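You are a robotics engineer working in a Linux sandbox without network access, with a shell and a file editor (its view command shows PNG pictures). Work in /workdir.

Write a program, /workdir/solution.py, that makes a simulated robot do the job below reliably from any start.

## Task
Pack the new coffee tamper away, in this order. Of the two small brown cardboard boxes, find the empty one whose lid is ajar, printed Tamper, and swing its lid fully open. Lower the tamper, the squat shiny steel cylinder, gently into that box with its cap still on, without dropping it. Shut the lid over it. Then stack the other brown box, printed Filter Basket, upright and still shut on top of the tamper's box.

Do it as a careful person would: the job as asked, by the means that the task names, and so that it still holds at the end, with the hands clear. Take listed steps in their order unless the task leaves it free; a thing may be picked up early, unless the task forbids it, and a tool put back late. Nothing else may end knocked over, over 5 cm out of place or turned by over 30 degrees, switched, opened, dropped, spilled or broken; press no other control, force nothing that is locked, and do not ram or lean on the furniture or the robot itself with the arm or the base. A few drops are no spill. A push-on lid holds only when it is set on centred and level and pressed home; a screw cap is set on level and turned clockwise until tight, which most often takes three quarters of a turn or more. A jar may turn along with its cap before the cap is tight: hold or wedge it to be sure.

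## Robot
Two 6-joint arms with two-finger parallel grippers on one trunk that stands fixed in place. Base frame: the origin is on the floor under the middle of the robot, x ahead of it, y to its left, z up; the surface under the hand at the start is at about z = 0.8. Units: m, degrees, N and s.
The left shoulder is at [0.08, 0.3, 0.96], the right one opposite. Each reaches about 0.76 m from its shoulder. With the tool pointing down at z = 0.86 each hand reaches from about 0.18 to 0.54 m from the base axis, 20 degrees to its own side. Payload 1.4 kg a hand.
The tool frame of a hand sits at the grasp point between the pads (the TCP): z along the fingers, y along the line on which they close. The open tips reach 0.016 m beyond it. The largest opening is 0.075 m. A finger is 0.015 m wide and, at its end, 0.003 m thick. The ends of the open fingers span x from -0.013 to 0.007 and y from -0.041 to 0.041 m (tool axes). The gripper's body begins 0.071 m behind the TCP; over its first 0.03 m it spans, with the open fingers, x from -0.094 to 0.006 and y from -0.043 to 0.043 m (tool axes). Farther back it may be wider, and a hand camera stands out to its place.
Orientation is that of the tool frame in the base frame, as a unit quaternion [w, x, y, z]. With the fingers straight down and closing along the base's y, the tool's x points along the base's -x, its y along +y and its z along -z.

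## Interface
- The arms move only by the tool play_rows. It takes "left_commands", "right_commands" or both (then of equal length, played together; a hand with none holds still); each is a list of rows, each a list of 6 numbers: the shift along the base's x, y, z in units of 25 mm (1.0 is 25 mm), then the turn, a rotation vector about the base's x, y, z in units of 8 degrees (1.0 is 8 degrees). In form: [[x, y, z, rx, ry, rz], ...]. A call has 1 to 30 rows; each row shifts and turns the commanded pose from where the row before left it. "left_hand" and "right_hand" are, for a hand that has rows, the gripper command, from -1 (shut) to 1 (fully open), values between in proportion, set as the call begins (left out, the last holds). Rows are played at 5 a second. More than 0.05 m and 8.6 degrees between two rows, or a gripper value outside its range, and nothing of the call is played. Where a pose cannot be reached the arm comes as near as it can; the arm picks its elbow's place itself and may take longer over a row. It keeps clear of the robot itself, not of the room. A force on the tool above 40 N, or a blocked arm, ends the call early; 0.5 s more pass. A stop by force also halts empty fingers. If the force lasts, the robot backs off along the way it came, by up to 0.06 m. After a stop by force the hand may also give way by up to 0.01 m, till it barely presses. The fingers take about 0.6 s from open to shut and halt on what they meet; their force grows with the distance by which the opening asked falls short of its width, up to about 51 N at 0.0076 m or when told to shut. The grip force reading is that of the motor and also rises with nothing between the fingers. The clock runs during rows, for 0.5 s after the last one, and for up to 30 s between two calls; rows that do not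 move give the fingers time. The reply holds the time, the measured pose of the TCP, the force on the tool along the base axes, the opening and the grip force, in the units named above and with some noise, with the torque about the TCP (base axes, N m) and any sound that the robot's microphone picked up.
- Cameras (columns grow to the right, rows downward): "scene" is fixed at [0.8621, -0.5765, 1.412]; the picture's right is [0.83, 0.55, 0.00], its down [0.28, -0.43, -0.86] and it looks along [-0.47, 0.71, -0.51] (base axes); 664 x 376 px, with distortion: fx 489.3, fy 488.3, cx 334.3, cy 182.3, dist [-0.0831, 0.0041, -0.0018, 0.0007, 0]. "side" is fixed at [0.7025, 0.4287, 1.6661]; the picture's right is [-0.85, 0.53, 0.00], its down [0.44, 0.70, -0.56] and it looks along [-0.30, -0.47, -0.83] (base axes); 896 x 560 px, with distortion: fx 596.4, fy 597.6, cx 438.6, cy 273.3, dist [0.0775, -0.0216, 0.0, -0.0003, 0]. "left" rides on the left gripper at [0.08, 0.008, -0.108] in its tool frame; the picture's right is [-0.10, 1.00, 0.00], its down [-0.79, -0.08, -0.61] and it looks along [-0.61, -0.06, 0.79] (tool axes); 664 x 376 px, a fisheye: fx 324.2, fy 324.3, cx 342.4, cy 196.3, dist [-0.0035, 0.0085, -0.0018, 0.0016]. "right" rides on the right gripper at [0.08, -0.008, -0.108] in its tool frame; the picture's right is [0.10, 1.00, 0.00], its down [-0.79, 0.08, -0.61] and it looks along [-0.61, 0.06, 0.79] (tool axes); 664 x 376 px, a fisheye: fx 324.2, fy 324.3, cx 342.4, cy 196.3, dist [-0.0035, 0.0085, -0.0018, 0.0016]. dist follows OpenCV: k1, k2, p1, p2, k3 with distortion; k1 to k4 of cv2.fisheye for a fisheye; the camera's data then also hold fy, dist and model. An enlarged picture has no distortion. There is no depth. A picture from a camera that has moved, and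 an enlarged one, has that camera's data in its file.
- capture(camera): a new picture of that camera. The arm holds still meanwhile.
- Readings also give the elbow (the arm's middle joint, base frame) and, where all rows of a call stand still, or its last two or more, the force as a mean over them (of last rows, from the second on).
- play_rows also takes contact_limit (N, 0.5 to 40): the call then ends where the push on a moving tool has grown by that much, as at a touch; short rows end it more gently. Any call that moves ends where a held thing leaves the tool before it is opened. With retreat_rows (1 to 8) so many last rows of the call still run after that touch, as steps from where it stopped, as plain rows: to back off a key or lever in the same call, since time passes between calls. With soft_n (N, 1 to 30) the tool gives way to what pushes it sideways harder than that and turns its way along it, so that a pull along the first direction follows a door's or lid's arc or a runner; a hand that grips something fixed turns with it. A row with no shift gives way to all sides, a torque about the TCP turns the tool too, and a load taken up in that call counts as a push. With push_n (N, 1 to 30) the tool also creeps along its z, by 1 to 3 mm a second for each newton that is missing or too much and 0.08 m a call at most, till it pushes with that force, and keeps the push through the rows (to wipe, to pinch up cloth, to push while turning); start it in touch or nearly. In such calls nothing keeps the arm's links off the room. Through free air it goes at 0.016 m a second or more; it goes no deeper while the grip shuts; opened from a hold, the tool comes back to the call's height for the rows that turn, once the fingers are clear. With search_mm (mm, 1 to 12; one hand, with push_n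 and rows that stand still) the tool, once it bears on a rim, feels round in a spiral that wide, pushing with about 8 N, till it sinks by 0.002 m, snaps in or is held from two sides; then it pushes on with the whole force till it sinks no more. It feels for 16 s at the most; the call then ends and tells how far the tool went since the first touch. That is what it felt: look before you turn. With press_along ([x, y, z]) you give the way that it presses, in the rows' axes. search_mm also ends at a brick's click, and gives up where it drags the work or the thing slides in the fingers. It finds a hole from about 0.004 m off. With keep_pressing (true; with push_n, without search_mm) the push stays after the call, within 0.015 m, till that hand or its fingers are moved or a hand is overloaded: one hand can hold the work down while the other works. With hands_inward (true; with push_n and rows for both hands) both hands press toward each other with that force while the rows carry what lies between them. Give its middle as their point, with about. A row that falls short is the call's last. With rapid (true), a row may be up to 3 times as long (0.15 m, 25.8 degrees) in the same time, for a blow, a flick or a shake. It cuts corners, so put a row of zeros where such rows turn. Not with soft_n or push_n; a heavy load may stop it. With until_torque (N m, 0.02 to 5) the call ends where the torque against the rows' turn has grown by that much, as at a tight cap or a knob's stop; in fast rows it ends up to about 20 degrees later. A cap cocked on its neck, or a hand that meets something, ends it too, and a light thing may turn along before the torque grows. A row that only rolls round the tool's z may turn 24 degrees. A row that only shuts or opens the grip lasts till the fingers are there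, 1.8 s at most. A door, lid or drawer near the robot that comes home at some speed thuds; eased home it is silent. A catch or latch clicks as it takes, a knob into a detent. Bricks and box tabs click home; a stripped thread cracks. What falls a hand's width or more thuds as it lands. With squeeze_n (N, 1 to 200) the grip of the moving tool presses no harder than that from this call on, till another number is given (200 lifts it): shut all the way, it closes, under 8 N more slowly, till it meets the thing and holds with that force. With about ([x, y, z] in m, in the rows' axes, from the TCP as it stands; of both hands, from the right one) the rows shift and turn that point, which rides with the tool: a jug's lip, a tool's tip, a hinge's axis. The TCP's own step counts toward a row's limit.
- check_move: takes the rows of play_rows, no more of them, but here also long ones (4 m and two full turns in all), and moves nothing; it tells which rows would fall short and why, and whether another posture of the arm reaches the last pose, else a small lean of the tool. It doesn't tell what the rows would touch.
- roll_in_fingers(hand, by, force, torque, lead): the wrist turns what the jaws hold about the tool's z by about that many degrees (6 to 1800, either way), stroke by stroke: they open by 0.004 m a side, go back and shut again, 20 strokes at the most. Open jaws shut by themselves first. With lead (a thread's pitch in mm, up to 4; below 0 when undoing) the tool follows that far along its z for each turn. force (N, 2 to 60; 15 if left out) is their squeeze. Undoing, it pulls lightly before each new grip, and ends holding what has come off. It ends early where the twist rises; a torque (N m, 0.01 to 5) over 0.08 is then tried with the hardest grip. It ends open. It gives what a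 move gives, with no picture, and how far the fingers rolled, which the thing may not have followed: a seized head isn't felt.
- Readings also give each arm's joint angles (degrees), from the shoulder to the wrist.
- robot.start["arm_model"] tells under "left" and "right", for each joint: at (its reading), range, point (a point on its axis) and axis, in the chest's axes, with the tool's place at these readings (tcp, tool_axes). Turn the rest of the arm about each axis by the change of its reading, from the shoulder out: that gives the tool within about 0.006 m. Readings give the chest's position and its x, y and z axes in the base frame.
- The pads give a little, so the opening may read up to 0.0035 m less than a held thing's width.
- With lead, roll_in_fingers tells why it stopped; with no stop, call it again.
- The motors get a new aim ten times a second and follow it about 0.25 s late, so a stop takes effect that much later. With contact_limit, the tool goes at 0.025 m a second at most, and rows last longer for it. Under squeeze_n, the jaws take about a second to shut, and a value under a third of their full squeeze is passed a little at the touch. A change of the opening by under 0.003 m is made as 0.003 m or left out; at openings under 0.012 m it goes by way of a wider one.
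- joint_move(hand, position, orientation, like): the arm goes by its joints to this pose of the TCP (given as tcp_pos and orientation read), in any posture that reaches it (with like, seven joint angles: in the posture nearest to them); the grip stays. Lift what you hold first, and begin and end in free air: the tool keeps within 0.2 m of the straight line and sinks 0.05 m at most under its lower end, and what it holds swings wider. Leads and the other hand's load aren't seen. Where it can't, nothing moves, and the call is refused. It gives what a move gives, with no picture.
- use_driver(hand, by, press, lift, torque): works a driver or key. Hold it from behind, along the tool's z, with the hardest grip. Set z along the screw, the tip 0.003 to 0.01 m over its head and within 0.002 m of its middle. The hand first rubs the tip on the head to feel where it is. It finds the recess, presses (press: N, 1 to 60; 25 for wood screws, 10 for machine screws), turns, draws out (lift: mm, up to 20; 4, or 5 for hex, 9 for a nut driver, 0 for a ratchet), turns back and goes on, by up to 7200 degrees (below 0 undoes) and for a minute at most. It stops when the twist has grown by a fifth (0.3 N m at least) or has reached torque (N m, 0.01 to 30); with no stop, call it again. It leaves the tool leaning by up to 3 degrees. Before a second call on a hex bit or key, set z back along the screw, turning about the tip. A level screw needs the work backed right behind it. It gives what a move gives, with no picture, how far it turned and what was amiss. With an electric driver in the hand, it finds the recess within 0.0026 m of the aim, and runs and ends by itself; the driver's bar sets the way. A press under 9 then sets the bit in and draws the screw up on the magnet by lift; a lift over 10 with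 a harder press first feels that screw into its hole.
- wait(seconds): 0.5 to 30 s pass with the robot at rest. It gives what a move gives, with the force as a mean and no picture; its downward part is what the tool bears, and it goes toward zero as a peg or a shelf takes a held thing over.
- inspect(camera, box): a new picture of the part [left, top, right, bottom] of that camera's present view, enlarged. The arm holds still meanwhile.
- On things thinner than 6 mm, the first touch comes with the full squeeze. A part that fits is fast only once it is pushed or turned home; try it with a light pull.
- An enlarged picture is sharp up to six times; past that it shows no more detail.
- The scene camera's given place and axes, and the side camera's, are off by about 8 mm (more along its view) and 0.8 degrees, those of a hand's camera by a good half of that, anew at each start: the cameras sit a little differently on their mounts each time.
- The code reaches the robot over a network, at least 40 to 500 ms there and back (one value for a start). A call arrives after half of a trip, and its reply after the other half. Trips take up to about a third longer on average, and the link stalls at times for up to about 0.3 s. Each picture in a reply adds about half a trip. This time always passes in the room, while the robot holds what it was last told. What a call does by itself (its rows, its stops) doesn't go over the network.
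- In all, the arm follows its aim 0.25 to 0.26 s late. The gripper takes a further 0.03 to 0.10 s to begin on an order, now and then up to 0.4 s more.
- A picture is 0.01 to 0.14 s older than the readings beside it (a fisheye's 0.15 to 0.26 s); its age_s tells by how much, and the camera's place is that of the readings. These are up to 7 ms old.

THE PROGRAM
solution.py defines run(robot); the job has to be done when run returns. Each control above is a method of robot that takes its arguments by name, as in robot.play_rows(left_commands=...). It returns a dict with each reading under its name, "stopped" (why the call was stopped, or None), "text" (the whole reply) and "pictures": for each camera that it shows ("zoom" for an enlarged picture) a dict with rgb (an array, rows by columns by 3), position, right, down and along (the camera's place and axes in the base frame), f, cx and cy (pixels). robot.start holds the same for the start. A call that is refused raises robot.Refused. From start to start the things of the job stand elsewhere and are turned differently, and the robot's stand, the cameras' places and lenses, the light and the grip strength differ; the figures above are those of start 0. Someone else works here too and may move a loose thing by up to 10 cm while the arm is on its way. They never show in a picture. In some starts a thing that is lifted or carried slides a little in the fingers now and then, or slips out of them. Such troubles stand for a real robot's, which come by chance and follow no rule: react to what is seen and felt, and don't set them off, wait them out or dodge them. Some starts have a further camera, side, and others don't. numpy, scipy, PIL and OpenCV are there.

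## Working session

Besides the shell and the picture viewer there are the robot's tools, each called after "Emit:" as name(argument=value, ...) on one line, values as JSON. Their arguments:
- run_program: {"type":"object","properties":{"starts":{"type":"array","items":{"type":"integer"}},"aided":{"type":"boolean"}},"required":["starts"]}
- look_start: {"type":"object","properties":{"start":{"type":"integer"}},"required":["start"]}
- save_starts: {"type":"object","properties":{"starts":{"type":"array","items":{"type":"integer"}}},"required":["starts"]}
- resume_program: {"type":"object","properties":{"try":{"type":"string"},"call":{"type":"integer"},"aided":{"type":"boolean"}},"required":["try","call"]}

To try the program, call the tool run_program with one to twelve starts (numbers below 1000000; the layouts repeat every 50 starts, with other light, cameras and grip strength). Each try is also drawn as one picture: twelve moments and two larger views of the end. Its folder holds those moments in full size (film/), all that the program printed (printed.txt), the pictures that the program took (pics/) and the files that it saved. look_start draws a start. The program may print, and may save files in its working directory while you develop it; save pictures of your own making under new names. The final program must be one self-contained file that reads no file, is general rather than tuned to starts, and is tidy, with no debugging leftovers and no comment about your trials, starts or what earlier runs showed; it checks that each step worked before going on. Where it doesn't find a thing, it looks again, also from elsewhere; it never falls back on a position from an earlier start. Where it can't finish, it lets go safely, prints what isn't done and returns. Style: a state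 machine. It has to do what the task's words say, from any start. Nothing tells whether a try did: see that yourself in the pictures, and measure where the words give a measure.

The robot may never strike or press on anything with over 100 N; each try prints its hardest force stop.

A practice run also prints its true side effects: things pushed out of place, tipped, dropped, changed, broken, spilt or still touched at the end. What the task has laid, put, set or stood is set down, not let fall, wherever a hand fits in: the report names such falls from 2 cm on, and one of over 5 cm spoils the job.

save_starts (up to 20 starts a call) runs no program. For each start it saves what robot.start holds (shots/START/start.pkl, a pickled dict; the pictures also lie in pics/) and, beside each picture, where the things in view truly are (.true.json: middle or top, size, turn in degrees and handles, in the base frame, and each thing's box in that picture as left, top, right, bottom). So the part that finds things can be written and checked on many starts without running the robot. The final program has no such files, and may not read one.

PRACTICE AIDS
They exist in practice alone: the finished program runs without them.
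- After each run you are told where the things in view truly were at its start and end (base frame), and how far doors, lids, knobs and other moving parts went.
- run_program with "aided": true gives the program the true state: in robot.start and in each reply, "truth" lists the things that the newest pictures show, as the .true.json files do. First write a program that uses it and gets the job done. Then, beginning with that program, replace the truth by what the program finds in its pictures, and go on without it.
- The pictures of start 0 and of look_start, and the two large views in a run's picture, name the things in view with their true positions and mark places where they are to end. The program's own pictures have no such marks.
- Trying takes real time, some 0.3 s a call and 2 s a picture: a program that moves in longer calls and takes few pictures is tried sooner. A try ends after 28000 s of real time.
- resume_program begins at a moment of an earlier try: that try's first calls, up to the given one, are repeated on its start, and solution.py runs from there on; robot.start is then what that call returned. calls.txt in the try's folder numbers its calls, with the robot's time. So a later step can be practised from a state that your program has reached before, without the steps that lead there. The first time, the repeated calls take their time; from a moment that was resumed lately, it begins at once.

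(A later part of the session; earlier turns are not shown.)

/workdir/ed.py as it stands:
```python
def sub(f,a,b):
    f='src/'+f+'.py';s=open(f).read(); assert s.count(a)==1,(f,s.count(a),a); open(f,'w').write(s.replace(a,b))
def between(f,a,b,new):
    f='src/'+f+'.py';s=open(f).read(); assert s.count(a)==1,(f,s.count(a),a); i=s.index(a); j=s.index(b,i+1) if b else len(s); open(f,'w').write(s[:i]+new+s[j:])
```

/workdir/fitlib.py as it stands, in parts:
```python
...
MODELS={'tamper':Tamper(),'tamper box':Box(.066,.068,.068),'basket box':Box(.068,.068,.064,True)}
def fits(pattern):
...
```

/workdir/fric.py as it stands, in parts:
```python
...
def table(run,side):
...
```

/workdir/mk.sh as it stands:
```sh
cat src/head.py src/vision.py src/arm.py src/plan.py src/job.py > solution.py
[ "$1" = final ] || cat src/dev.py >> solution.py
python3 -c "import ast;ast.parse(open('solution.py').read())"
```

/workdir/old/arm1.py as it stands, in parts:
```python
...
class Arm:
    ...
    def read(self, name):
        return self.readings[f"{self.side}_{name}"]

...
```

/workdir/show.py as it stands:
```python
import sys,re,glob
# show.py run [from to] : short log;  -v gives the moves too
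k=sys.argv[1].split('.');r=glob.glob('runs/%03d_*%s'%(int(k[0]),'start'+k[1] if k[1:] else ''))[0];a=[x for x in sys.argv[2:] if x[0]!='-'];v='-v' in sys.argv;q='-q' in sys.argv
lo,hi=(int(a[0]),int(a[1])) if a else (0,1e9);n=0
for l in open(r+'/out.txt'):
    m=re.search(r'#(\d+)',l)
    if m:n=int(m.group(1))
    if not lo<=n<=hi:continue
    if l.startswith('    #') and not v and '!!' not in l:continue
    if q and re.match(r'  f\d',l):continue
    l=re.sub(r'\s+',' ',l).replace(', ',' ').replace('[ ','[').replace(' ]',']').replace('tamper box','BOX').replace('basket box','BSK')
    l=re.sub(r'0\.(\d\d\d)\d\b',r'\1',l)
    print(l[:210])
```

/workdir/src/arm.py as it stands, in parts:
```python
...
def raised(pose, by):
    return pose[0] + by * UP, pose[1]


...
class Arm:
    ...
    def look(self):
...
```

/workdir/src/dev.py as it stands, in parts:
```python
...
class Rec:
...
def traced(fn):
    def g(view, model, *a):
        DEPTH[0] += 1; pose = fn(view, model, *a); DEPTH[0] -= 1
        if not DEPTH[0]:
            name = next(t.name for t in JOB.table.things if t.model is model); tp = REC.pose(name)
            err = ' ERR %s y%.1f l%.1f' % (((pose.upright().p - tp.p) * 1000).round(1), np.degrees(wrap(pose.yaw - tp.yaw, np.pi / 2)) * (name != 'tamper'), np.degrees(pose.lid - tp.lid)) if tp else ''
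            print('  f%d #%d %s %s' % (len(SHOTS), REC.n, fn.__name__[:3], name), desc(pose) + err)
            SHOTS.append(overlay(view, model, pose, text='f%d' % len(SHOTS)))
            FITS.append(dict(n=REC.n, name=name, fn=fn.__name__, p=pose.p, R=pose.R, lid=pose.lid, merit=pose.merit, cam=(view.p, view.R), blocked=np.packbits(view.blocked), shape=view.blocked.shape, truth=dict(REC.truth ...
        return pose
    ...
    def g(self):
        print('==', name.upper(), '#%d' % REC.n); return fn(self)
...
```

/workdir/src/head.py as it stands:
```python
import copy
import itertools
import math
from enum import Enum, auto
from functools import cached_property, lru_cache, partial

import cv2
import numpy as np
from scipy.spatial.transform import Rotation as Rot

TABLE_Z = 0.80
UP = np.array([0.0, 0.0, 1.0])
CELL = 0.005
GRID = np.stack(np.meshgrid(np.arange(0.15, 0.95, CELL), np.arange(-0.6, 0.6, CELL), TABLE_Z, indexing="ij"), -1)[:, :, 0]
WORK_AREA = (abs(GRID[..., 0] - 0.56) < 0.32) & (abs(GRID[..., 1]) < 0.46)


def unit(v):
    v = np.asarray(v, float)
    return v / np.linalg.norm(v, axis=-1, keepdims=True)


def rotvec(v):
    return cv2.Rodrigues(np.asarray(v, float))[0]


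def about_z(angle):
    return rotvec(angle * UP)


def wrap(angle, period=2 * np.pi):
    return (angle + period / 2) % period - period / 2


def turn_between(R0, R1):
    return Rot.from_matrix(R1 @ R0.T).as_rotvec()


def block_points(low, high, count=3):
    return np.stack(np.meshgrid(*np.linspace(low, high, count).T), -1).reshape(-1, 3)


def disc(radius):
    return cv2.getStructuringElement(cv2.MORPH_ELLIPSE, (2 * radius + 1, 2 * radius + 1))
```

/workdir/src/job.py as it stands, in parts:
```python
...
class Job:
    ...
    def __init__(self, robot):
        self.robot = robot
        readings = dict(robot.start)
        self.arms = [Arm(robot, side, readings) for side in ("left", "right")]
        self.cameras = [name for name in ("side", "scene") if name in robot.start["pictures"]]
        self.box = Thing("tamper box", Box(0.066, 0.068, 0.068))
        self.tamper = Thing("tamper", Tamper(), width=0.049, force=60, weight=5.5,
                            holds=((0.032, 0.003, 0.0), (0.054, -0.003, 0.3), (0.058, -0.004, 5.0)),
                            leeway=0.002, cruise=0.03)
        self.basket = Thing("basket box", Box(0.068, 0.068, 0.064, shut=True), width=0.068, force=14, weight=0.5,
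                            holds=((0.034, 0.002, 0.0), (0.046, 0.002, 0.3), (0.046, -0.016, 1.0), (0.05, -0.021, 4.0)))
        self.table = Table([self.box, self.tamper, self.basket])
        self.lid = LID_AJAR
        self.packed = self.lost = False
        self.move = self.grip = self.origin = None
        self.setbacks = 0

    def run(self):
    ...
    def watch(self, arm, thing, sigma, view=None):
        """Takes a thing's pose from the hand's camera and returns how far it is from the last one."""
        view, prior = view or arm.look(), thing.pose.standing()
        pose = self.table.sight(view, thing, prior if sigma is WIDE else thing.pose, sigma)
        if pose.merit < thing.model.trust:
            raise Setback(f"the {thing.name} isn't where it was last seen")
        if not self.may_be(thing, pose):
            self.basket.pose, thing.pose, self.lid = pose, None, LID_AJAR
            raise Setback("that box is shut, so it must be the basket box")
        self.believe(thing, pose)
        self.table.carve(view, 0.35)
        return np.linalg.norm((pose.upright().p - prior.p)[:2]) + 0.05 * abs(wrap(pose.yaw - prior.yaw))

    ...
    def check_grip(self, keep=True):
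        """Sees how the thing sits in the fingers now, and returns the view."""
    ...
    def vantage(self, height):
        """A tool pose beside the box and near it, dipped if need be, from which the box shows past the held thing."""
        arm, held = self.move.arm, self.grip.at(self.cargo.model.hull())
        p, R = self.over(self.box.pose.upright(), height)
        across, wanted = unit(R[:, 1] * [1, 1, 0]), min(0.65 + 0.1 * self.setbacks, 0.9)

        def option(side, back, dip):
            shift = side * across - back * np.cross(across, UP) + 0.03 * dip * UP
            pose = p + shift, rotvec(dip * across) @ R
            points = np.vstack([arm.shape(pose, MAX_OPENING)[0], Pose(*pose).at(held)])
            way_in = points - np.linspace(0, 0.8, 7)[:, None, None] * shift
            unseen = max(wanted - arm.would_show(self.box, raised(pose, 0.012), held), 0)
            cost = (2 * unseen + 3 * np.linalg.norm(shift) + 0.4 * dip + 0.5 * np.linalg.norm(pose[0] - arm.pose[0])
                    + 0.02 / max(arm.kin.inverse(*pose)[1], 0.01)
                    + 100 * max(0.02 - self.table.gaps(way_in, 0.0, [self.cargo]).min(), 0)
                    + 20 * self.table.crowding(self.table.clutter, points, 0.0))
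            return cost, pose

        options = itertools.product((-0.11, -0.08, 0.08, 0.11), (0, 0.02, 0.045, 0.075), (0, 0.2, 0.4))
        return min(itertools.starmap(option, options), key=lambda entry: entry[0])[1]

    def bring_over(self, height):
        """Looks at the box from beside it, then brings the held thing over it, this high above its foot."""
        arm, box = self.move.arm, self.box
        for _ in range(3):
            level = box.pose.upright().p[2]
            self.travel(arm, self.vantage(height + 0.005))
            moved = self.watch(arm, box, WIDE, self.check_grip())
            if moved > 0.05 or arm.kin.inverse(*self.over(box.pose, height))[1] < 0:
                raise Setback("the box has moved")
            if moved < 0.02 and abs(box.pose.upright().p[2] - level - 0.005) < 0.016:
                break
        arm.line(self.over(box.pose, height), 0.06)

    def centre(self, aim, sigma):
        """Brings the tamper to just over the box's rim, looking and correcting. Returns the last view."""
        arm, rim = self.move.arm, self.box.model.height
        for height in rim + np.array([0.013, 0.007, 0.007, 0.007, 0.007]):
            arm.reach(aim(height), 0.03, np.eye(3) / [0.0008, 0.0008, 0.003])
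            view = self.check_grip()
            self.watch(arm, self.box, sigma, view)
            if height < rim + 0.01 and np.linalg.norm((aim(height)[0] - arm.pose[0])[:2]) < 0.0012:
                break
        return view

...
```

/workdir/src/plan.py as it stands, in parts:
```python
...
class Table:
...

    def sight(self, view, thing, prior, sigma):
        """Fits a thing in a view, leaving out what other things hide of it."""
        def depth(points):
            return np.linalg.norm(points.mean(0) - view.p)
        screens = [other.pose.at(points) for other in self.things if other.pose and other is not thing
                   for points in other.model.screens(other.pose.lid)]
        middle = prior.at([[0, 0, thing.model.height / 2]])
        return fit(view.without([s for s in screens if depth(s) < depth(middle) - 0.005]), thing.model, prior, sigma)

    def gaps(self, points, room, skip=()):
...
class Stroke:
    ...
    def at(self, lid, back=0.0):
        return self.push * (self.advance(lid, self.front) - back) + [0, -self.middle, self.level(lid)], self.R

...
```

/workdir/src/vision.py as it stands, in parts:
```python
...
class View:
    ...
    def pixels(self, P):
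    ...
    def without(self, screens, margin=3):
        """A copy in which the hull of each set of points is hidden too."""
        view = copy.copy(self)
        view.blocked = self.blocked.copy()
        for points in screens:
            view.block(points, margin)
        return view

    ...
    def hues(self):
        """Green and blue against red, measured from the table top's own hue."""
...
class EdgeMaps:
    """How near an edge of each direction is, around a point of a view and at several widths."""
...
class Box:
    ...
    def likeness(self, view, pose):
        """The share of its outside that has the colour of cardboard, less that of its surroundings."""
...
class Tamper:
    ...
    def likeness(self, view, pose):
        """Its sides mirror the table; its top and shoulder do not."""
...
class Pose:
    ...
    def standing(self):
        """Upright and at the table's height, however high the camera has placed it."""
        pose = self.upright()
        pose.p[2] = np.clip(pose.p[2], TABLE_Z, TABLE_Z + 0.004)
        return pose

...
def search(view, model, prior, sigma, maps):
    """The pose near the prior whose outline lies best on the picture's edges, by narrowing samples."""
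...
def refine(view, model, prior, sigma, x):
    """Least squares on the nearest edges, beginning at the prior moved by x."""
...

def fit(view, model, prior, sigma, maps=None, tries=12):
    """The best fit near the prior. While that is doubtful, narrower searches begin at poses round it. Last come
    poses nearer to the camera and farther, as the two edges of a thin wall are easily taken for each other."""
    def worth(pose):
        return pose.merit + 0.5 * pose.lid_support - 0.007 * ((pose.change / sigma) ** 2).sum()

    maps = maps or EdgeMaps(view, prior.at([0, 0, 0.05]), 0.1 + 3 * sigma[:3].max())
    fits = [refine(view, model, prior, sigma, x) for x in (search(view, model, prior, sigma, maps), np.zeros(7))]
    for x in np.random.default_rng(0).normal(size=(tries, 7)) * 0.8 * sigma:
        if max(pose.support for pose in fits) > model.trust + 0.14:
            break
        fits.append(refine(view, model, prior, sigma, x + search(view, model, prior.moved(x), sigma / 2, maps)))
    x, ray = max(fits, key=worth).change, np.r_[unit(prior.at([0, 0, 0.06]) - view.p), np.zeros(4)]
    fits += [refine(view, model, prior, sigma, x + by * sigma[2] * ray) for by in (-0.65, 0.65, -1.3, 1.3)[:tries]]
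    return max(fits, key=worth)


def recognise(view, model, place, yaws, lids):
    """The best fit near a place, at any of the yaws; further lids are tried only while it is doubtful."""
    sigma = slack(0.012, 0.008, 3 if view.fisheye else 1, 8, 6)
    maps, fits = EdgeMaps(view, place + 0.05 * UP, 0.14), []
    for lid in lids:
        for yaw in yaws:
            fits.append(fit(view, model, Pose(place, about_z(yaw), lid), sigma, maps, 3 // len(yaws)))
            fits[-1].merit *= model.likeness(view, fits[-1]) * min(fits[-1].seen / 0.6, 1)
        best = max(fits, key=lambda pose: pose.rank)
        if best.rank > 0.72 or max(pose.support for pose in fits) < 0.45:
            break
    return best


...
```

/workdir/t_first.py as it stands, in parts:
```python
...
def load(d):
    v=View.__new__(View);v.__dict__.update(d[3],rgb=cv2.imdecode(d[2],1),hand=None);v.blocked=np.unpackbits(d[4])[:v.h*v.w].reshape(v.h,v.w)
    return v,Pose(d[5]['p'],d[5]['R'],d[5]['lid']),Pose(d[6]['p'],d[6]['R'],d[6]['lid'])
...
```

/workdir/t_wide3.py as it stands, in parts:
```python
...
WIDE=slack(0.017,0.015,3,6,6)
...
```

```bash
cd /workdir && cat > t_like.py <<'EOF'
from fitlib import *
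res={}
for pat in sys.argv[1:]:
  for run in sorted(glob.glob(pat)):
    lines=open(run+'/out.txt').read().split('\n');want={};arm=None;last=None;state=None
    for l in lines:
        if l.startswith('== '):
            if state=='SET_ASIDE' and last is not None:want[last]='aside'
            state=l.split()[1];arm={'LOWER_IN':'tamper box','STACK':'tamper box','OPEN_LID':'','SHUT_LID':'','PICK':'','CHECK':'','NUDGE':''}.get(state)
        elif ' fit ' in l:
            last=int(l.split()[0][1:])
            if arm is not None and ' fit '+arm in l:want[last]=state;arm=None
    for r,i,f,c,v,p in fits(run):
        m=MODELS[f['name']]
        if i not in want or p.merit<m.trust:continue
        res.setdefault((f['name'],want[i]),[]).append((round(m.likeness(v,p),2),r,i))
for k,x in res.items():x.sort();print(k,len(x),x[:4])
EOF
(python3 t_like.py 'runs/030*' 'runs/029*' 'runs/028*' > v/w1.txt & python3 t_like.py 'runs/027*' 'runs/025*' 'runs/024*' > v/w2.txt; wait); cat v/w1.txt v/w2.txt | sed 's/np.float64//g; s/_start/./g' | cut -c1-200
```

```text
('tamper box', 'OPEN_LID') 38 [((0.88), '028.226', 7), ((0.88), '028.232', 7), ((0.93), '029.244', 15), ((0.94), '029.238', 16)]
('tamper', 'PICK') 59 [((1.0), '028.119', 51), ((1.0), '028.119', 60), ((1.0), '028.119', 83), ((1.0), '028.119', 101)]
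('tamper', 'aside') 31 [((1.0), '028.119', 59), ((1.0), '028.119', 82), ((1.0), '028.119', 100), ((1.0), '028.119', 121)]
('tamper box', 'LOWER_IN') 26 [((0.81), '028.119', 66), ((0.86), '030.119', 32), ((0.88), '029.119', 28), ((0.9), '029.230', 39)]
('tamper box', 'SHUT_LID') 24 [((0.84), '029.236', 44), ((0.86), '029.230', 47), ((0.92), '029.238', 85), ((0.92), '030.245', 37)]
('basket box', 'PICK') 30 [((0.42), '030.245', 54), ((0.61), '030.244', 58), ((0.67), '028.227', 45), ((0.71), '028.225', 40)]
('basket box', 'aside') 6 [((0.7), '029.238', 109), ((0.76), '030.119', 59), ((0.89), '029.243', 58), ((0.91), '030.72', 54)]
('tamper box', 'STACK') 23 [((0.83), '030.244', 63), ((0.84), '030.247', 56), ((0.86), '029.242', 57), ((0.89), '029.230', 64)]
('basket box', 'CHECK') 23 [((0.84), '028.224', 50), ((0.84), '030.238', 60), ((0.86), '030.246', 77), ((0.88), '028.232', 50)]
('basket box', 'NUDGE') 1 [((0.69), '030.245', 49)]Traceback (most recent call last):
  File "/workdir/t_like.py", line 5, in <module>
    lines=open(run+'/out.txt').read().split('\n');want={};arm=None;last=None;state=None
          ~~~~^^^^^^^^^^^^^^^^
FileNotFoundError: [Errno 2] No such file or directory: 'runs/025_start0/out.txt'
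```

```bash
cd /workdir && cat > t_card.py <<'EOF'
from fitlib import *
ims=[]
for k in sys.argv[1:]:
    a,b,n=k.split('.')
    for r,i,f,c,v,p in fits('runs/%03d_start%s'%(int(a),b)):
        if i==int(n):
            im=(255*(v.rgb[:,:,::-1]/255.)**.75).astype(np.uint8);m=im.copy();m[v.cardboard]=(0,200,0);m[v.bare]=(90,40,40);ims.append(np.hstack([im,m]))
            u=v.pixels(p.at([0,0,.03])).astype(int);print(v.rgb[u[1],u[0]],v.hues[:,u[1],u[0]])
cv2.imwrite('v/a.png',np.vstack(ims))
EOF
python3 t_card.py 30.245.54 30.244.58
```

```text
[76 40 10] [ 0.00795388 -0.07256636]
[80 50 21] [ 0.01463598 -0.05449917]
```

View /workdir/v/a.png

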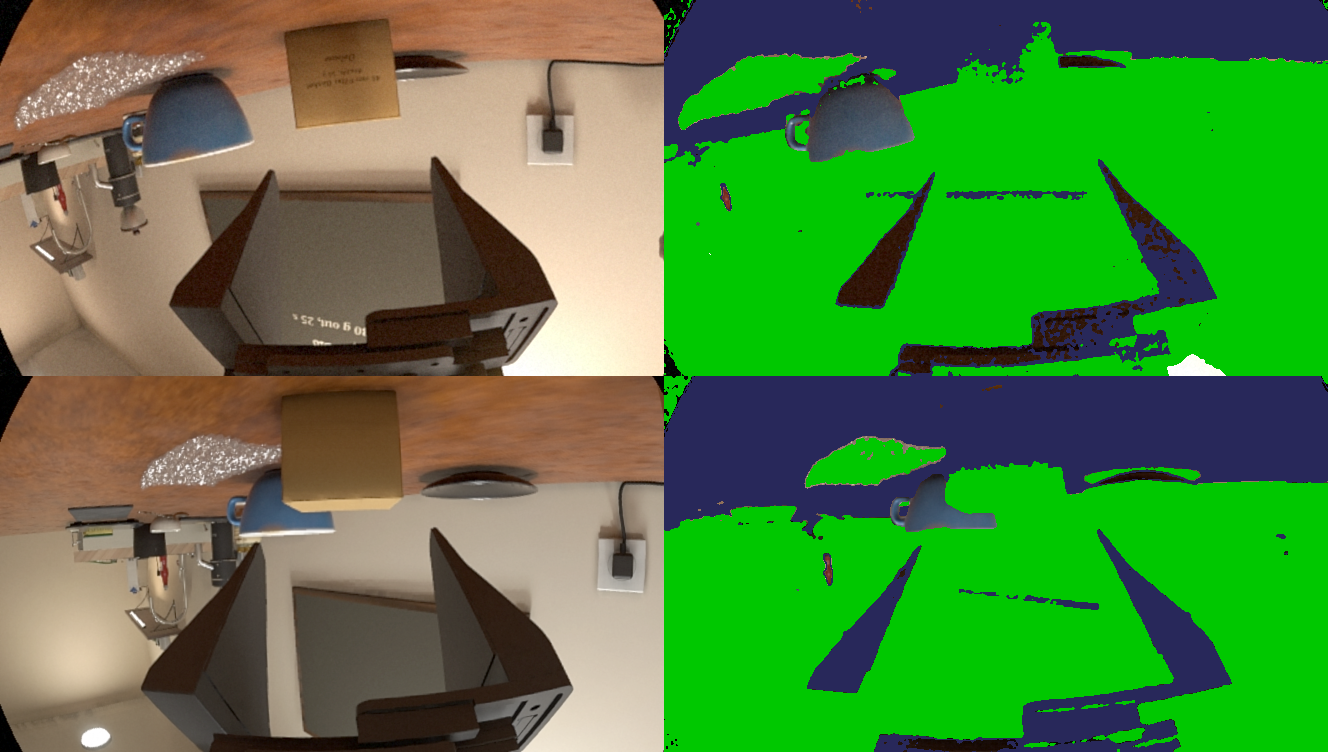

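```bash
cd /workdir && python3 - <<'EOF'
from ed import *
between('vision','def fit(view','def recognise','''def fit(view, model, prior, sigma, maps=None, tries=12, ring=0):
    """The best fit near the prior. While that is doubtful, narrower searches begin at poses round it and on a ring
    farther out. Last come poses nearer to the camera and farther, as a thin wall's two edges look alike."""
    def worth(pose):
        return pose.merit + 0.5 * pose.lid_support - 0.007 * ((pose.change / sigma) ** 2).sum()

    maps = maps or EdgeMaps(view, prior.at([0, 0, 0.05]), 0.1 + 3 * sigma[:3].max())
    fits = [refine(view, model, prior, sigma, x) for x in (search(view, model, prior, sigma, maps), np.zeros(7))]
    starts = 0.8 * np.random.default_rng(0).normal(size=(tries + ring, 7))
    for count, x in enumerate(starts[tries:]):
        x[:] = np.r_[2.1 * about_z(2.4 * count)[:2, 0], 0.6 * x[2:]]
    for x in starts * sigma:
        if max(pose.support for pose in fits) > model.trust + 0.14:
            break
        fits.append(refine(view, model, prior, sigma, x + search(view, model, prior.moved(x), sigma / 2, maps)))
    x, ray = max(fits, key=worth).change, np.r_[unit(prior.at([0, 0, 0.06]) - view.p), np.zeros(4)]
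    fits += [refine(view, model, prior, sigma, x + by * sigma[2] * ray) for by in (-0.65, 0.65, -1.3, 1.3)[:tries]]
    return max(fits, key=worth)


''')
sub('plan','''    def sight(self, view, thing, prior, sigma):
        """Fits a thing in a view, leaving out what other things hide of it."""
''','''    def sight(self, view, thing, prior, sigma, doubtful=False):
        """Fits a thing in a view, leaving out what other things hide of it.
        With a doubtful prior the search goes farther, and the thing's colour has to bear out what it finds."""
''')
sub('plan','''        return fit(view.without([s for s in screens if depth(s) < depth(middle) - 0.005]), thing.model, prior, sigma)
''','''        view = view.without([points for points in screens if depth(points) < depth(middle) - 0.005])
        pose = fit(view, thing.model, prior, sigma, ring=12 * doubtful)
        if doubtful:
            pose.merit *= min(0.4 + 0.75 * thing.model.likeness(view, pose), 1)
        return pose
''')
sub('job','''        view, prior = view or arm.look(), thing.pose.standing()
        pose = self.table.sight(view, thing, prior if sigma is WIDE else thing.pose, sigma)
''','''        view, prior, first = view or arm.look(), thing.pose.standing(), sigma is WIDE
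        pose = self.table.sight(view, thing, prior if first else thing.pose, sigma, first and thing is self.box)
''')
sub('job','''min(0.65 + 0.1 * self.setbacks, 0.9)
''','''min(0.7 + 0.12 * self.vain_looks, 0.95)
        askew = min(0.012 * (1 + self.vain_looks), 0.035)
''')
sub('job','raised(pose, 0.012), held)','raised(pose, askew), held)')
sub('job','(0, 0.02, 0.045, 0.075), (0, 0.2, 0.4))','(0, 0.02, 0.045, 0.075, 0.11), (0, 0.2, 0.4))')
sub('job','''            moved = self.watch(arm, box, WIDE, self.check_grip())
''','''            view = self.check_grip()
            self.vain_looks += 1
            moved = self.watch(arm, box, WIDE, view)
            self.vain_looks = 0
''')
sub('job','        self.setbacks = 0\n','        self.setbacks = self.vain_looks = 0\n')
sub('dev','''    def g(view, model, *a):
        DEPTH[0] += 1; pose = fn(view, model, *a)''','''    def g(view, model, *a, **kw):
        DEPTH[0] += 1; pose = fn(view, model, *a, **kw)''')
EOF
python3 show.py 30.238 135 167 | cut -c1-170; python3 show.py 30.246 195 226 | cut -c1-170
```

```text
 f47 #135 fit BOX [384.7 -196.3 800.3] yaw -60.8 tilt [0.2 -1.3] lid -0.7 m0.63 s0.63 l0.87 v1.00 ERR [1.2 -2.2 -1.] y0.2 l-0.7 
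 f48 #135 fit tamper [385. -200.6 798.2] yaw -60.8 tilt [1.3 -3.3] lid 0.0 m0.26 s0.26 l0.50 v0.60 ERR [4.8 -12.3 -6.7] y0.0 l0.0 
== PICK #135 
 plan ('left' 55 (0.034 0.002 0.0) 270 'cost 0.3' None 'turn' -270) 
 f49 #138 fit BSK [558.5 209.8 770.3] yaw 71.3 tilt [4.7 -3.7] lid 0.0 m0.91 s0.91 l0.50 v0.68 ERR [8.6 -4. -23.8] y-5.7 l0.0 
 f50 #140 fit BSK [565.5 213.7 778.5] yaw 70.7 tilt [5. -3.] lid 0.0 m0.79 s0.79 l0.50 v0.75 ERR [11.7 4.4 -21.6] y-6.3 l0.0 
 f51 #142 fit BSK [564.7 213.5 779.] yaw 71.5 tilt [4.7 -2.2] lid 0.0 m0.79 s0.79 l0.50 v0.74 ERR [10.7 5.3 -21.2] y-5.5 l0.0 
 f52 #144 fit BSK [567.7 212.5 778.4] yaw 72.1 tilt [5.1 -3.] lid 0.0 m0.90 s0.90 l0.50 v0.77 ERR [11.1 5. -21.3] y-4.9 l0.0 
 f53 #146 fit BSK [567.7 212.5 777.9] yaw 73.1 tilt [5.6 -3.4] lid 0.0 m0.85 s0.85 l0.50 v0.76 ERR [11.5 4.5 -21.8] y-2.9 l0.0 
== STACK #146 
 f54 #149 fit BSK [473.8 -130. 896.6] yaw 30.3 tilt [0.5 -2.5] lid 0.0 m0.74 s0.74 l0.50 v0.76 ERR [17.2 9.9 -20.2] y-1.7 l0.0 
 f55 #149 fit BOX [389.8 -169. 779.9] yaw -64.5 tilt [0.8 -2.9] lid -0.4 m0.83 s0.83 l0.84 v0.34 ERR [8.2 20.5 -18.9] y-3.5 l-0.4 
 f56 #151 fit BSK [476.1 -94.1 877.4] yaw 23.5 tilt [0.6 1.3] lid 0.0 m0.84 s0.84 l0.50 v0.76 ERR [16.6 12. -19.7] y-4.5 l0.0 
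 f57 #151 fit BOX [388.4 -173.8 779.] yaw -66.3 tilt [1.9 -2.8] lid -0.6 m0.85 s0.85 l0.90 v0.63 ERR [9.2 16.9 -19.3] y-5.3 l-0.6 
 f58 #153 fit BSK [393.3 -178. 871.9] yaw 25.9 tilt [1.3 -3.5] lid 0.0 m0.77 s0.77 l0.50 v0.76 ERR [19.4 11.9 -19.8] y-2.1 l0.0 
 f59 #164 fit BSK [385.3 -175.7 845.5] yaw 21.4 tilt [1.2 -3.7] lid 0.0 m0.79 s0.79 l0.50 v0.69 ERR [14.9 12.2 -19.8] y-4.6 l0.0 
== CHECK #164 
 f60 #167 fit BSK [388.7 -207.7 870.2] yaw 26.1 tilt [-0.8 0.5] lid 0.0 m0.77 s0.77 l0.50 v1.00 ERR [14.9 -11.2 1.2] y0.1 l0.0 
The tamper is packed its box is shut and the BSK stands on it. 
cpu 39 mounts [[-2.0 3.4 12.6 -2.4 2.7 0.5] [1.8 -3.2 19.0 7.2 -1.5 -4.5]] 
 f66 #195 fit BOX [462.8 -250.4 810.2] yaw 142.5 tilt [-6.1 1.5] lid -0.5 m0.65 s0.65 l0.55 v0.90 ERR [1.8 1.5 1.5] y1.5 l-0.5 
 f67 #195 fit tamper [459.3 -248.4 806.8] yaw 142.4 tilt [-8. 2.8] lid 0.0 m0.21 s0.21 l0.50 v0.49 ERR [-9.1 6.2 -5.7] y-0.0 l0.0 
== PICK #195 
 plan ('left' 61 (0.046 -0.016 1.0) 0 'cost 1.9' None 'turn' 180) 
 f68 #198 fit BSK [779.3 248.1 809.1] yaw -2.1 tilt [-2.1 1.9] lid 0.0 m0.87 s0.87 l0.50 v1.00 ERR [1.6 0.4 5.2] y2.9 l0.0 
 f69 #200 fit BSK [778.7 243.1 808.9] yaw -1.6 tilt [-2.1 2.1] lid -0.0 m0.94 s0.94 l0.50 v0.83 ERR [1.8 -4.9 7.7] y3.4 l-0.0 
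 f70 #203 fit BSK [777.8 242.4 808.2] yaw -1.7 tilt [-1.2 2.] lid 0.0 m0.96 s0.96 l0.50 v0.71 ERR [2. -5.6 7.7] y3.3 l0.0 
 f71 #205 fit BSK [776.9 244.2 808.4] yaw -1.0 tilt [-1.8 1.9] lid 0.0 m0.91 s0.91 l0.50 v0.82 ERR [1. -4.8 7.7] y4.0 l0.0 
 f72 #207 fit BSK [777.4 243.3 808.5] yaw 0.6 tilt [-2. 1.7] lid 0.0 m0.85 s0.85 l0.50 v0.79 ERR [1.4 -5. 7.6] y5.6 l0.0 
== STACK #207 
 f73 #210 fit BSK [460.5 -156.3 905.7] yaw -38.1 tilt [-0.4 0.2] lid 0.0 m0.77 s0.77 l0.50 v0.79 ERR [-2.9 -9.1 10.6] y4.9 l0.0 
 f74 #210 fit BOX [449.1 -267.8 817.2] yaw 144.6 tilt [-0.7 3.9] lid -0.9 m0.83 s0.83 l0.79 v0.63 ERR [2.2 -9.6 8.9] y3.6 l-0.9 
 f75 #212 fit BSK [448.3 -259.8 897.3] yaw -35.5 tilt [0.1 3.5] lid 0.0 m0.81 s0.81 l0.50 v0.79 ERR [-4.6 -6.4 13.5] y4.5 l0.0 
 f76 #223 fit BSK [450.7 -265.5 886.2] yaw -37.0 tilt [-0.4 4.4] lid 0.0 m0.87 s0.87 l0.50 v0.85 ERR [-4.1 -3.4 12.5] y3.0 l0.0 
== CHECK #223 
 f77 #226 fit BSK [449.2 -260.2 870.3] yaw -40.3 tilt [-0.6 -0.] lid 0.0 m0.80 s0.80 l0.50 v1.00 ERR [-5.4 -6.3 1.3] y-0.3 l0.0 
The tamper is packed its box is shut and the BSK stands on it. 
cpu 51 mounts [[0.2 -0.1 -6.6 1.0 2.3 3.0] [3.7 -2.2 3.5 3.5 2.7 3.7]] 
```

```bash
cd /workdir && sh mk.sh && cat > t_end.py <<'EOF'
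import pickle,glob,os,sys,numpy as np
o=[]
for r in sorted(glob.glob('runs/*start*')):
    if int(r[5:8])<int(sys.argv[1]) or not os.path.exists(r+'/fits.pkl') or 'is packed' not in open(r+'/out.txt').read():continue
    T=pickle.load(open(r+'/fits.pkl','rb'))[-1]['truth']
    if not T:continue
    a,b=T['tamper box'],T['basket box'];o.append((round(1000*np.linalg.norm(np.subtract(a['centre'],b['centre'])[:2])),round((a['yaw']-b['yaw']+45)%90-45),r[5:].replace('_start','.')))
o.sort(reverse=True);print(len(o),o[:8],'median',o[len(o)//2][0],'yaw',max(abs(x[1]) for x in o))
EOF
python3 t_end.py 24; python3 show.py 30.246 104 166 | cut -c1-150 | head -50
```

```text
36 [(11, 3, '030.238'), (11, 1, '030.246'), (8, 1, '028.233'), (7, 2, '027.18'), (7, 1, '028.229'), (7, 1, '024.28'), (6, 2, '029.236'), (6, 2, '024.140')] median 4 yaw 5
 f37 #104 fit tamper [397.5 -22.2 806.6] yaw -21.3 tilt [-3.4 0.7] lid -0.0 m0.70 s0.70 l0.50 v0.83 ERR [1.4 11.6 6.3] y-0.0 l-0.0 
== LOWER_IN #104 
 f38 #106 fit tamper [427.7 -172.5 898.7] yaw -49.3 tilt [-0.5 0.8] lid 0.0 m0.66 s0.66 l0.50 v0.83 ERR [5. 2.5 3.6] y0.0 l0.0 
 f39 #106 fit BOX [457.8 -249.5 809.7] yaw 146.7 tilt [-4.4 1.8] lid 151.2 m0.67 s0.67 l0.67 v0.87 ERR [4.2 3.7 5.] y2.7 l1.2 
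 f40 #112 fit tamper [450.4 -247.5 886.3] yaw -48.9 tilt [-3.5 1.7] lid 0.0 m0.63 s0.63 l0.50 v0.84 ERR [3.1 1.6 3.7] y0.0 l0.0 
 f41 #112 fit BOX [454.2 -253.2 804.1] yaw 146.3 tilt [-4.1 2.5] lid 148.1 m0.76 s0.76 l0.79 v0.58 ERR [2.2 1.6 3.3] y2.3 l-1.9 
 f42 #115 fit tamper [447.3 -248.8 877.8] yaw -49.5 tilt [-3.9 2.5] lid 0.0 m0.61 s0.61 l0.50 v0.83 ERR [3.5 2.4 4.2] y0.0 l0.0 
 f43 #115 fit BOX [453.4 -252.6 804.8] yaw 145.7 tilt [-3.7 2.7] lid 146.5 m0.79 s0.79 l0.81 v0.59 ERR [3.1 2.2 3.8] y1.7 l-3.5 
 f44 #122 fit tamper [449.6 -249.7 879.6] yaw -49.7 tilt [-5. 2.7] lid 0.0 m0.62 s0.62 l0.50 v0.84 ERR [2.4 1.6 4.7] y0.0 l0.0 
 f45 #122 fit BOX [453.9 -253.4 804.2] yaw 145.7 tilt [-3.8 2.7] lid 146.6 m0.79 s0.79 l0.81 v0.58 ERR [3.2 1.6 3.2] y1.7 l-3.4 
 f46 #129 fit tamper [451.2 -249.1 883.8] yaw -50.0 tilt [-3.4 2.9] lid 0.0 m0.62 s0.62 l0.50 v0.84 ERR [3.9 1.5 4.2] y0.0 l0.0 
 f47 #129 fit BOX [454.5 -253.5 804.2] yaw 145.9 tilt [-3.8 2.7] lid 146.4 m0.78 s0.78 l0.84 v0.57 ERR [3.5 1.5 3.4] y1.9 l-3.5 
 f48 #133 fit tamper [449.5 -250.4 879.7] yaw -50.2 tilt [-4.2 2.5] lid 0.0 m0.62 s0.62 l0.50 v0.83 ERR [3.3 0.7 4.] y0.0 l0.0 
 f49 #133 fit BOX [454.2 -254.4 804.1] yaw 145.5 tilt [-3.6 2.6] lid 145.4 m0.81 s0.81 l0.83 v0.58 ERR [4. 0.2 3.3] y1.5 l-4.5 
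 f50 #141 fit tamper [451.9 -248.6 879.] yaw -50.0 tilt [-3.9 2.4] lid 0.0 m0.61 s0.61 l0.50 v0.83 ERR [3. 1.4 4.4] y0.0 l0.0 
 f51 #141 fit BOX [456.9 -253.5 803.6] yaw 142.9 tilt [-3.7 2.5] lid 145.5 m0.76 s0.76 l0.75 v0.60 ERR [3.5 1.8 2.7] y1.9 l-4.5 
 f52 #149 fit tamper [449.3 -249.9 878.1] yaw -52.8 tilt [-3.2 2.9] lid 0.0 m0.63 s0.63 l0.50 v0.84 ERR [3.4 2.6 3.5] y0.0 l0.0 
 f53 #149 fit BOX [456.3 -253.2 803.9] yaw 142.8 tilt [-3.4 2.7] lid 146.0 m0.80 s0.80 l0.82 v0.60 ERR [3.6 2.7 3.] y1.8 l-4.0 
 f54 #164 fit BOX [453.4 -250.3 804.1] yaw 142.7 tilt [-3.9 2.7] lid 147.4 m0.77 s0.77 l0.76 v0.79 ERR [3.1 3. 3.3] y1.7 l-2.6 
 f55 #166 fit BOX [455.2 -251.5 805.6] yaw 143.0 tilt [-4.1 3.] lid 148.7 m0.72 s0.72 l0.79 v0.88 ERR [1.8 4.5 3.8] y2.0 l-1.3 
 f56 #166 fit tamper [451.8 -249.5 811.7] yaw 143.0 tilt [-2.6 2.1] lid 0.0 m0.68 s0.68 l0.50 v0.51 ERR [-1. 2.1 8.6] y-0.0 l0.0 
== SHUT_LID #166 
 plan ('right' 'tilt 30' 'over -2' 0.075) 
```

```bash
cd /workdir && python3 show.py 30.246 107 165 -v | grep '^ *#' | cut -c1-150; grep -n "plan (" runs/030_start246/out.txt | cut -c1-130
```

```text
 #107 t182 r n10 [441 -247 968] lag [-2. 1.3 -4.3] F [4.5 1.6 -3.9] op 048 51.0 | B[441 -248 834]/0 L150.0 [444 -246 933]/178 
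 #108 t184 r n3 [438 -245 960] lag [0.8 -1. -2.9] F [5.0 0.1 -3.4] op 048 51.0 | B[441 -248 834]/0 L150.0 [442 -246 925]/177 
 #109 t185 r n3 [0.438 -245 957] lag [0.6 -0.6 0.5] F [1.1 0.0 -2.2] op 048 50.8 | B[441 -248 834]/0 L150.0 [441 -246 923]/178 
 #110 t186 r n3 [0.438 -245 957] lag [1. -0.3 0.6] F [0.6 0.7 -2.4] op 048 50.6 | B[441 -248 834]/0 L150.0 [441 -246 923]/178 
 #111 t187 r n3 [439 -246 956] lag [-0.5 0.4 0.7] F [-1.3 -0.5 -3.6] op 048 51.0 | B[441 -248 834]/0 L150.0 [443 -247 922]/178 
 #113 t189 r n3 [435 -248 945] lag [0.8 0.9 4.] F [4.2 0.0 -5.0] op 048 50.9 | B[441 -248 834]/0 L150.0 [439 -249 910]/178 
 #114 t190 r n3 [436 -247 948] lag [-0.2 -0.6 0.4] F [3.0 0.5 -5.9] op 048 51.3 | B[441 -248 834]/0 L150.0 [439 -248 913]/177 
 #116 t192 r n3 [0.439 -246 0.952] lag [-1.6 -0.4 -2.5] F [5.7 0.4 -3.8] op 048 51.2 | B[441 -248 834]/0 L150.0 [443 -247 916]/176 
 #117 t194 r n3 [436 -246 949] lag [0.7 -0.2 0.8] F [4.4 1.1 -3.7] op 048 51.0 | B[441 -248 834]/0 L150.0 [441 -248 914]/177 
 #118 t195 r n3 [436 -0.247 949] lag [0.1 -0.1 0.] F [4.6 0.7 -4.4] op 048 50.8 | B[441 -248 834]/0 L150.0 [441 -248 914]/177 
 #119 t196 r n3 [436 -246 949] lag [0. -0.2 0.1] F [3.1 0.6 -4.3] op 048 51.0 | B[441 -248 834]/0 L150.0 [441 -248 914]/177 
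 #120 t197 r n3 [436 -247 949] lag [0. 0.7 -0.1] F [2.0 0.5 -5.6] op 048 51.3 | B[441 -248 834]/0 L150.0 [441 -248 914]/177 
 #121 t198 r n3 [436 -247 949] lag [0.7 0. 0.2] F [1.3 -0.7 -4.4] op 048 51.8 | B[441 -248 834]/0 L150.0 [441 -248 914]/177 
 #123 t201 r n6 [438 -248 942] lag [-0.9 0.7 -0.4] F [-4.6 -1.1 -6.6] op 048 50.5 | B[441 -248 834]/0 L150.0 [442 -248 908]/178 
 #124 t203 r n6 [439 -246 941] lag [-2.1 -1. -5.6] F [4.8 0.9 -0.4] op 048 51.0 | B[441 -248 834]/0 L149.8 [443 -247 907]/177 
 #125 t205 r n8 [439 -247 939] lag [-1.5 -0.4 -10.8] F [0.7 -0.1 6.0] op 048 51.1 | B[441 -248 834]/0 L149.9 [443 -247 906]/176 
 #126 t207 r n7 [438 -246 0.941] lag [1.1 -0.8 -1.1] F [-5.5 -1.3 -5.6] op 048 51.1 | B[441 -248 834]/0 L149.9 [442 -247 906]/177 
 #127 t209 r n7 [435 -248 950] lag [2.4 1. 9.3] F [-4.5 -0.2 -7.0] op 048 51.4 | B[441 -248 834]/0 L149.9 [438 -248 916]/179 
 #128 t210 r n2 [0.44 -246 954] lag [-0.5 -0.2 -1.6] F [2.2 1.0 -5.7] op 048 51.2 | B[441 -248 834]/0 L149.9 [443 -247 919]/178 
 #130 t212 r n2 [439 -0.248 950] lag [-1.5 0.1 -0.7] F [5.1 1.8 -4.0] op 048 51.3 | B[441 -248 834]/0 L149.9 [442 -247 915]/177 
 #131 t213 r n3 [436 -248 949] lag [1.6 0.1 0.5] F [1.4 0.0 -5.1] op 048 50.6 | B[441 -248 834]/0 L149.9 [439 -248 914]/178 
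 #132 t214 r n3 [437 -248 949] lag [-0.4 0.3 -0.1] F [1.2 0.3 -5.0] op 048 51.4 | B[441 -248 834]/0 L149.9 [441 -248 915]/177 
 #134 t216 r n6 [439 -249 943] lag [-0.7 0.3 -1.7] F [-0.3 0.9 -2.9] op 048 51.6 | B[441 -248 834]/0 L149.9 [442 -248 909]/177 
 #135 t218 r n6 [441 -249 940] lag [-2.9 0.3 -4.4] F [1.4 -0.5 -0.9] op 048 51.0 | B[443 -249 835]/3 L150.0 [445 -251 906]/177 
 #136 t220 r n7 [449 -253 937] lag [-11. 4.9 -8.3] F [2.0 0.7 1.0] op 048 51.1 | B[449 -254 841]/15 L150.0 [454 -257 903]/175 
 #137 t222 r n7 [452 -257 938] lag [-3.2 3.4 -1.] F [-3.8 -1.3 -4.9] op 048 51.0 | B[449 -254 841]/15 L150.0 [456 -258 904]/177 
 #138 t224 r n8 [430 -245 951] lag [6.3 -2.4 8.3] F [1.0 -1.4 -7.6] op 048 51.0 | B[444 -249 834]/0 L150.0 [433 -247 917]/179 
 #139 t226 r n3 [442 -247 951] lag [-1.5 -0.3 -1.4] F [-1.6 -0.2 -6.1] op 048 50.3 | B[444 -249 834]/0 L150.0 [446 -247 917]/177 
 #140 t227 r n3 [440 -246 949] lag [0.3 -0.7 0.8] F [-0.7 0.4 -5.2] op 048 51.6 | B[444 -249 834]/0 L150.0 [444 -247 914]/178 
 #142 t229 r n3 [438 -247 948] lag [1. -0.2 -0.1] F [0.6 -0.8 -4.7] op 048 51.1 | B[444 -249 834]/0 L150.0 [442 -249 914]/178 
 #143 t230 r n3 [438 -247 948] lag [0. -0. 0.] F [1.4 -0.1 -3.1] op 048 51.0 | B[444 -249 834]/0 L150.0 [442 -249 914]/178 
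 #144 t231 r n3 [438 -247 948] lag [0. -0.1 -0.] F [2.6 -0.3 -3.7] op 048 51.4 | B[444 -249 834]/0 L150.0 [442 -249 914]/178 
 #145 t233 r n3 [438 -247 948] lag [0.1 0.1 0.1] F [1.5 -0.9 -2.8] op 048 50.8 | B[444 -249 834]/0 L150.0 [442 -249 914]/178 
 #146 t234 r n3 [438 -247 948] lag [0. -0. 0.1] F [1.7 0.4 -3.7] op 048 51.0 | B[444 -249 834]/0 L150.0 [442 -249 914]/178 
 #147 t235 r n3 [438 -247 948] lag [0.1 -0. -0.] F [0.4 -0.3 -3.5] op 048 51.2 | B[444 -249 834]/0 L150.0 [442 -249 914]/178 
 #148 t236 r n3 [438 -247 948] lag [0. -0. 0.1] F [2.3 -0.3 -3.2] op 048 51.1 | B[444 -249 834]/0 L150.0 [442 -249 914]/178 
 #150 t238 r n6 [439 -246 944] lag [-0.3 -0.2 -2.5] F [0.6 0.1 -2.7] op 048 51.2 | B[444 -249 834]/0 L150.0 [443 -247 910]/177 
 #151 t240 r n6 [440 -245 937] lag [-0.7 -0.9 -1.2] F [4.7 0.1 -2.8] op 048 51.3 | B[444 -249 834]/0 L150.0 [444 -247 902]/177 
 #152 t242 r n6 [439 -247 928] lag [0.2 0.4 0.5] F [0.5 0.3 -3.9] op 048 51.1 | B[444 -249 834]/0 L150.0 [443 -247 894]/177 
 #153 t244 r n6 [439 -245 918] lag [-0.3 -0.8 1.3] F [-2.6 -0.4 -3.6] op 048 51.2 | B[444 -249 834]/0 L150.0 [443 -247 884]/178 
 #154 t246 r n9 [439 -247 903] lag [0.3 1.1 -1.4] F [-0.3 -0.2 -2.5] op 048 51.3 | B[444 -249 834]/0 L150.0 [443 -248 869]/178 
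 #155 t248 r n8 [441 -247 883] lag [-0.2 0.4 -0.3] F [0.1 -0.3 -2.7] op 048 51.1 | B[444 -249 834]/0 L150.0 [444 -248 849]/178 
 #156 t250 r n7 [441 -247 880] lag [-0.2 0. -0.2] F [0.1 0.1 -3.1] op 048 51.0 | B[444 -249 834]/0 L150.0 [445 -248 846]/178 
 #157 t252 r n7 [441 -247 877] lag [-0.5 -0.1 0.2] F [0.2 0.7 -2.4] op 048 51.1 | B[444 -249 834]/0 L150.0 [444 -248 843]/178 
 #158 t254 r n7 [441 -247 877] lag [-0.7 0. -2.1] F [1.8 1.2 -0.9] op 048 51.2 | B[444 -249 834]/0 L150.0 [445 -248 843]/178 
 #159 t256 r n7 [441 -0.247 877] lag [-0.9 -0.3 -4.3] F [2.8 0.7 0.6] op 048 51.6 | B[444 -249 834]/0 L150.0 [445 -248 843]/178 
 #160 t258 r n7 [443 -246 877] lag [-2.3 -0.8 -6.6] F [1.3 0.2 1.4] op 048 50.5 | B[445 -249 834]/0 L150.0 [446 -247 843]/179 
 #161 t260 r n7 [442 -0.246 876] lag [0.3 -0.5 0.7] F [-2.0 -0.5 -0.7] op 048 50.8 | B[444 -249 834]/0 L150.0 [446 -247 842]/179 
 #162 t261 r n4 [442 -246 876] lag [0.4 -0.3 0.7] F [-1.1 -0.1 1.0] op 051 0.1 | B[444 -249 834]/0 L150.0 [447 -247 842]/180 
 #163 t263 r n7 [440 -246 894] lag [2.7 0. 4.1] F [0.3 -0.6 -2.1] op 051 0.0 | B[444 -249 834]/0 L150.0 [447 -247 842]/180 
 #165 t265 r n6 [426 -245 936] lag [0.6 -0.3 0.5] F [1.7 -0.8 -1.6] op 0.075 0.0 | B[444 -249 834]/0 L150.0 [447 -247 842]/180 
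15:  plan ('right', 'tilt 22', 'over -12', 0.075)
18:  plan ('right', 'tilt 22', 'over -12', 0.075)
37:  plan ('right', 'tilt 30', 'over -18', 0.075)
40:  plan ('right', 'tilt 22', 'over -14', 0.075)
62:  plan ('left', 61, (0.054, -0.003, 0.3), -25, 'cost 4.0', [0.39, -0.04, 0.8], 'turn', -21)
103:  plan ('right', 18, (0.054, -0.003, 0.3), 59, 'cost 0.7', None, 'turn', 166)
107:  plan ('right', 18, (0.054, -0.003, 0.3), 61, 'cost 0.4', None, 'turn', 164)
192:  plan ('right', 'tilt 30', 'over -2', 0.075)
224:  plan ('left', 61, (0.046, -0.016, 1.0), 0, 'cost 1.9', None, 'turn', 180)
```

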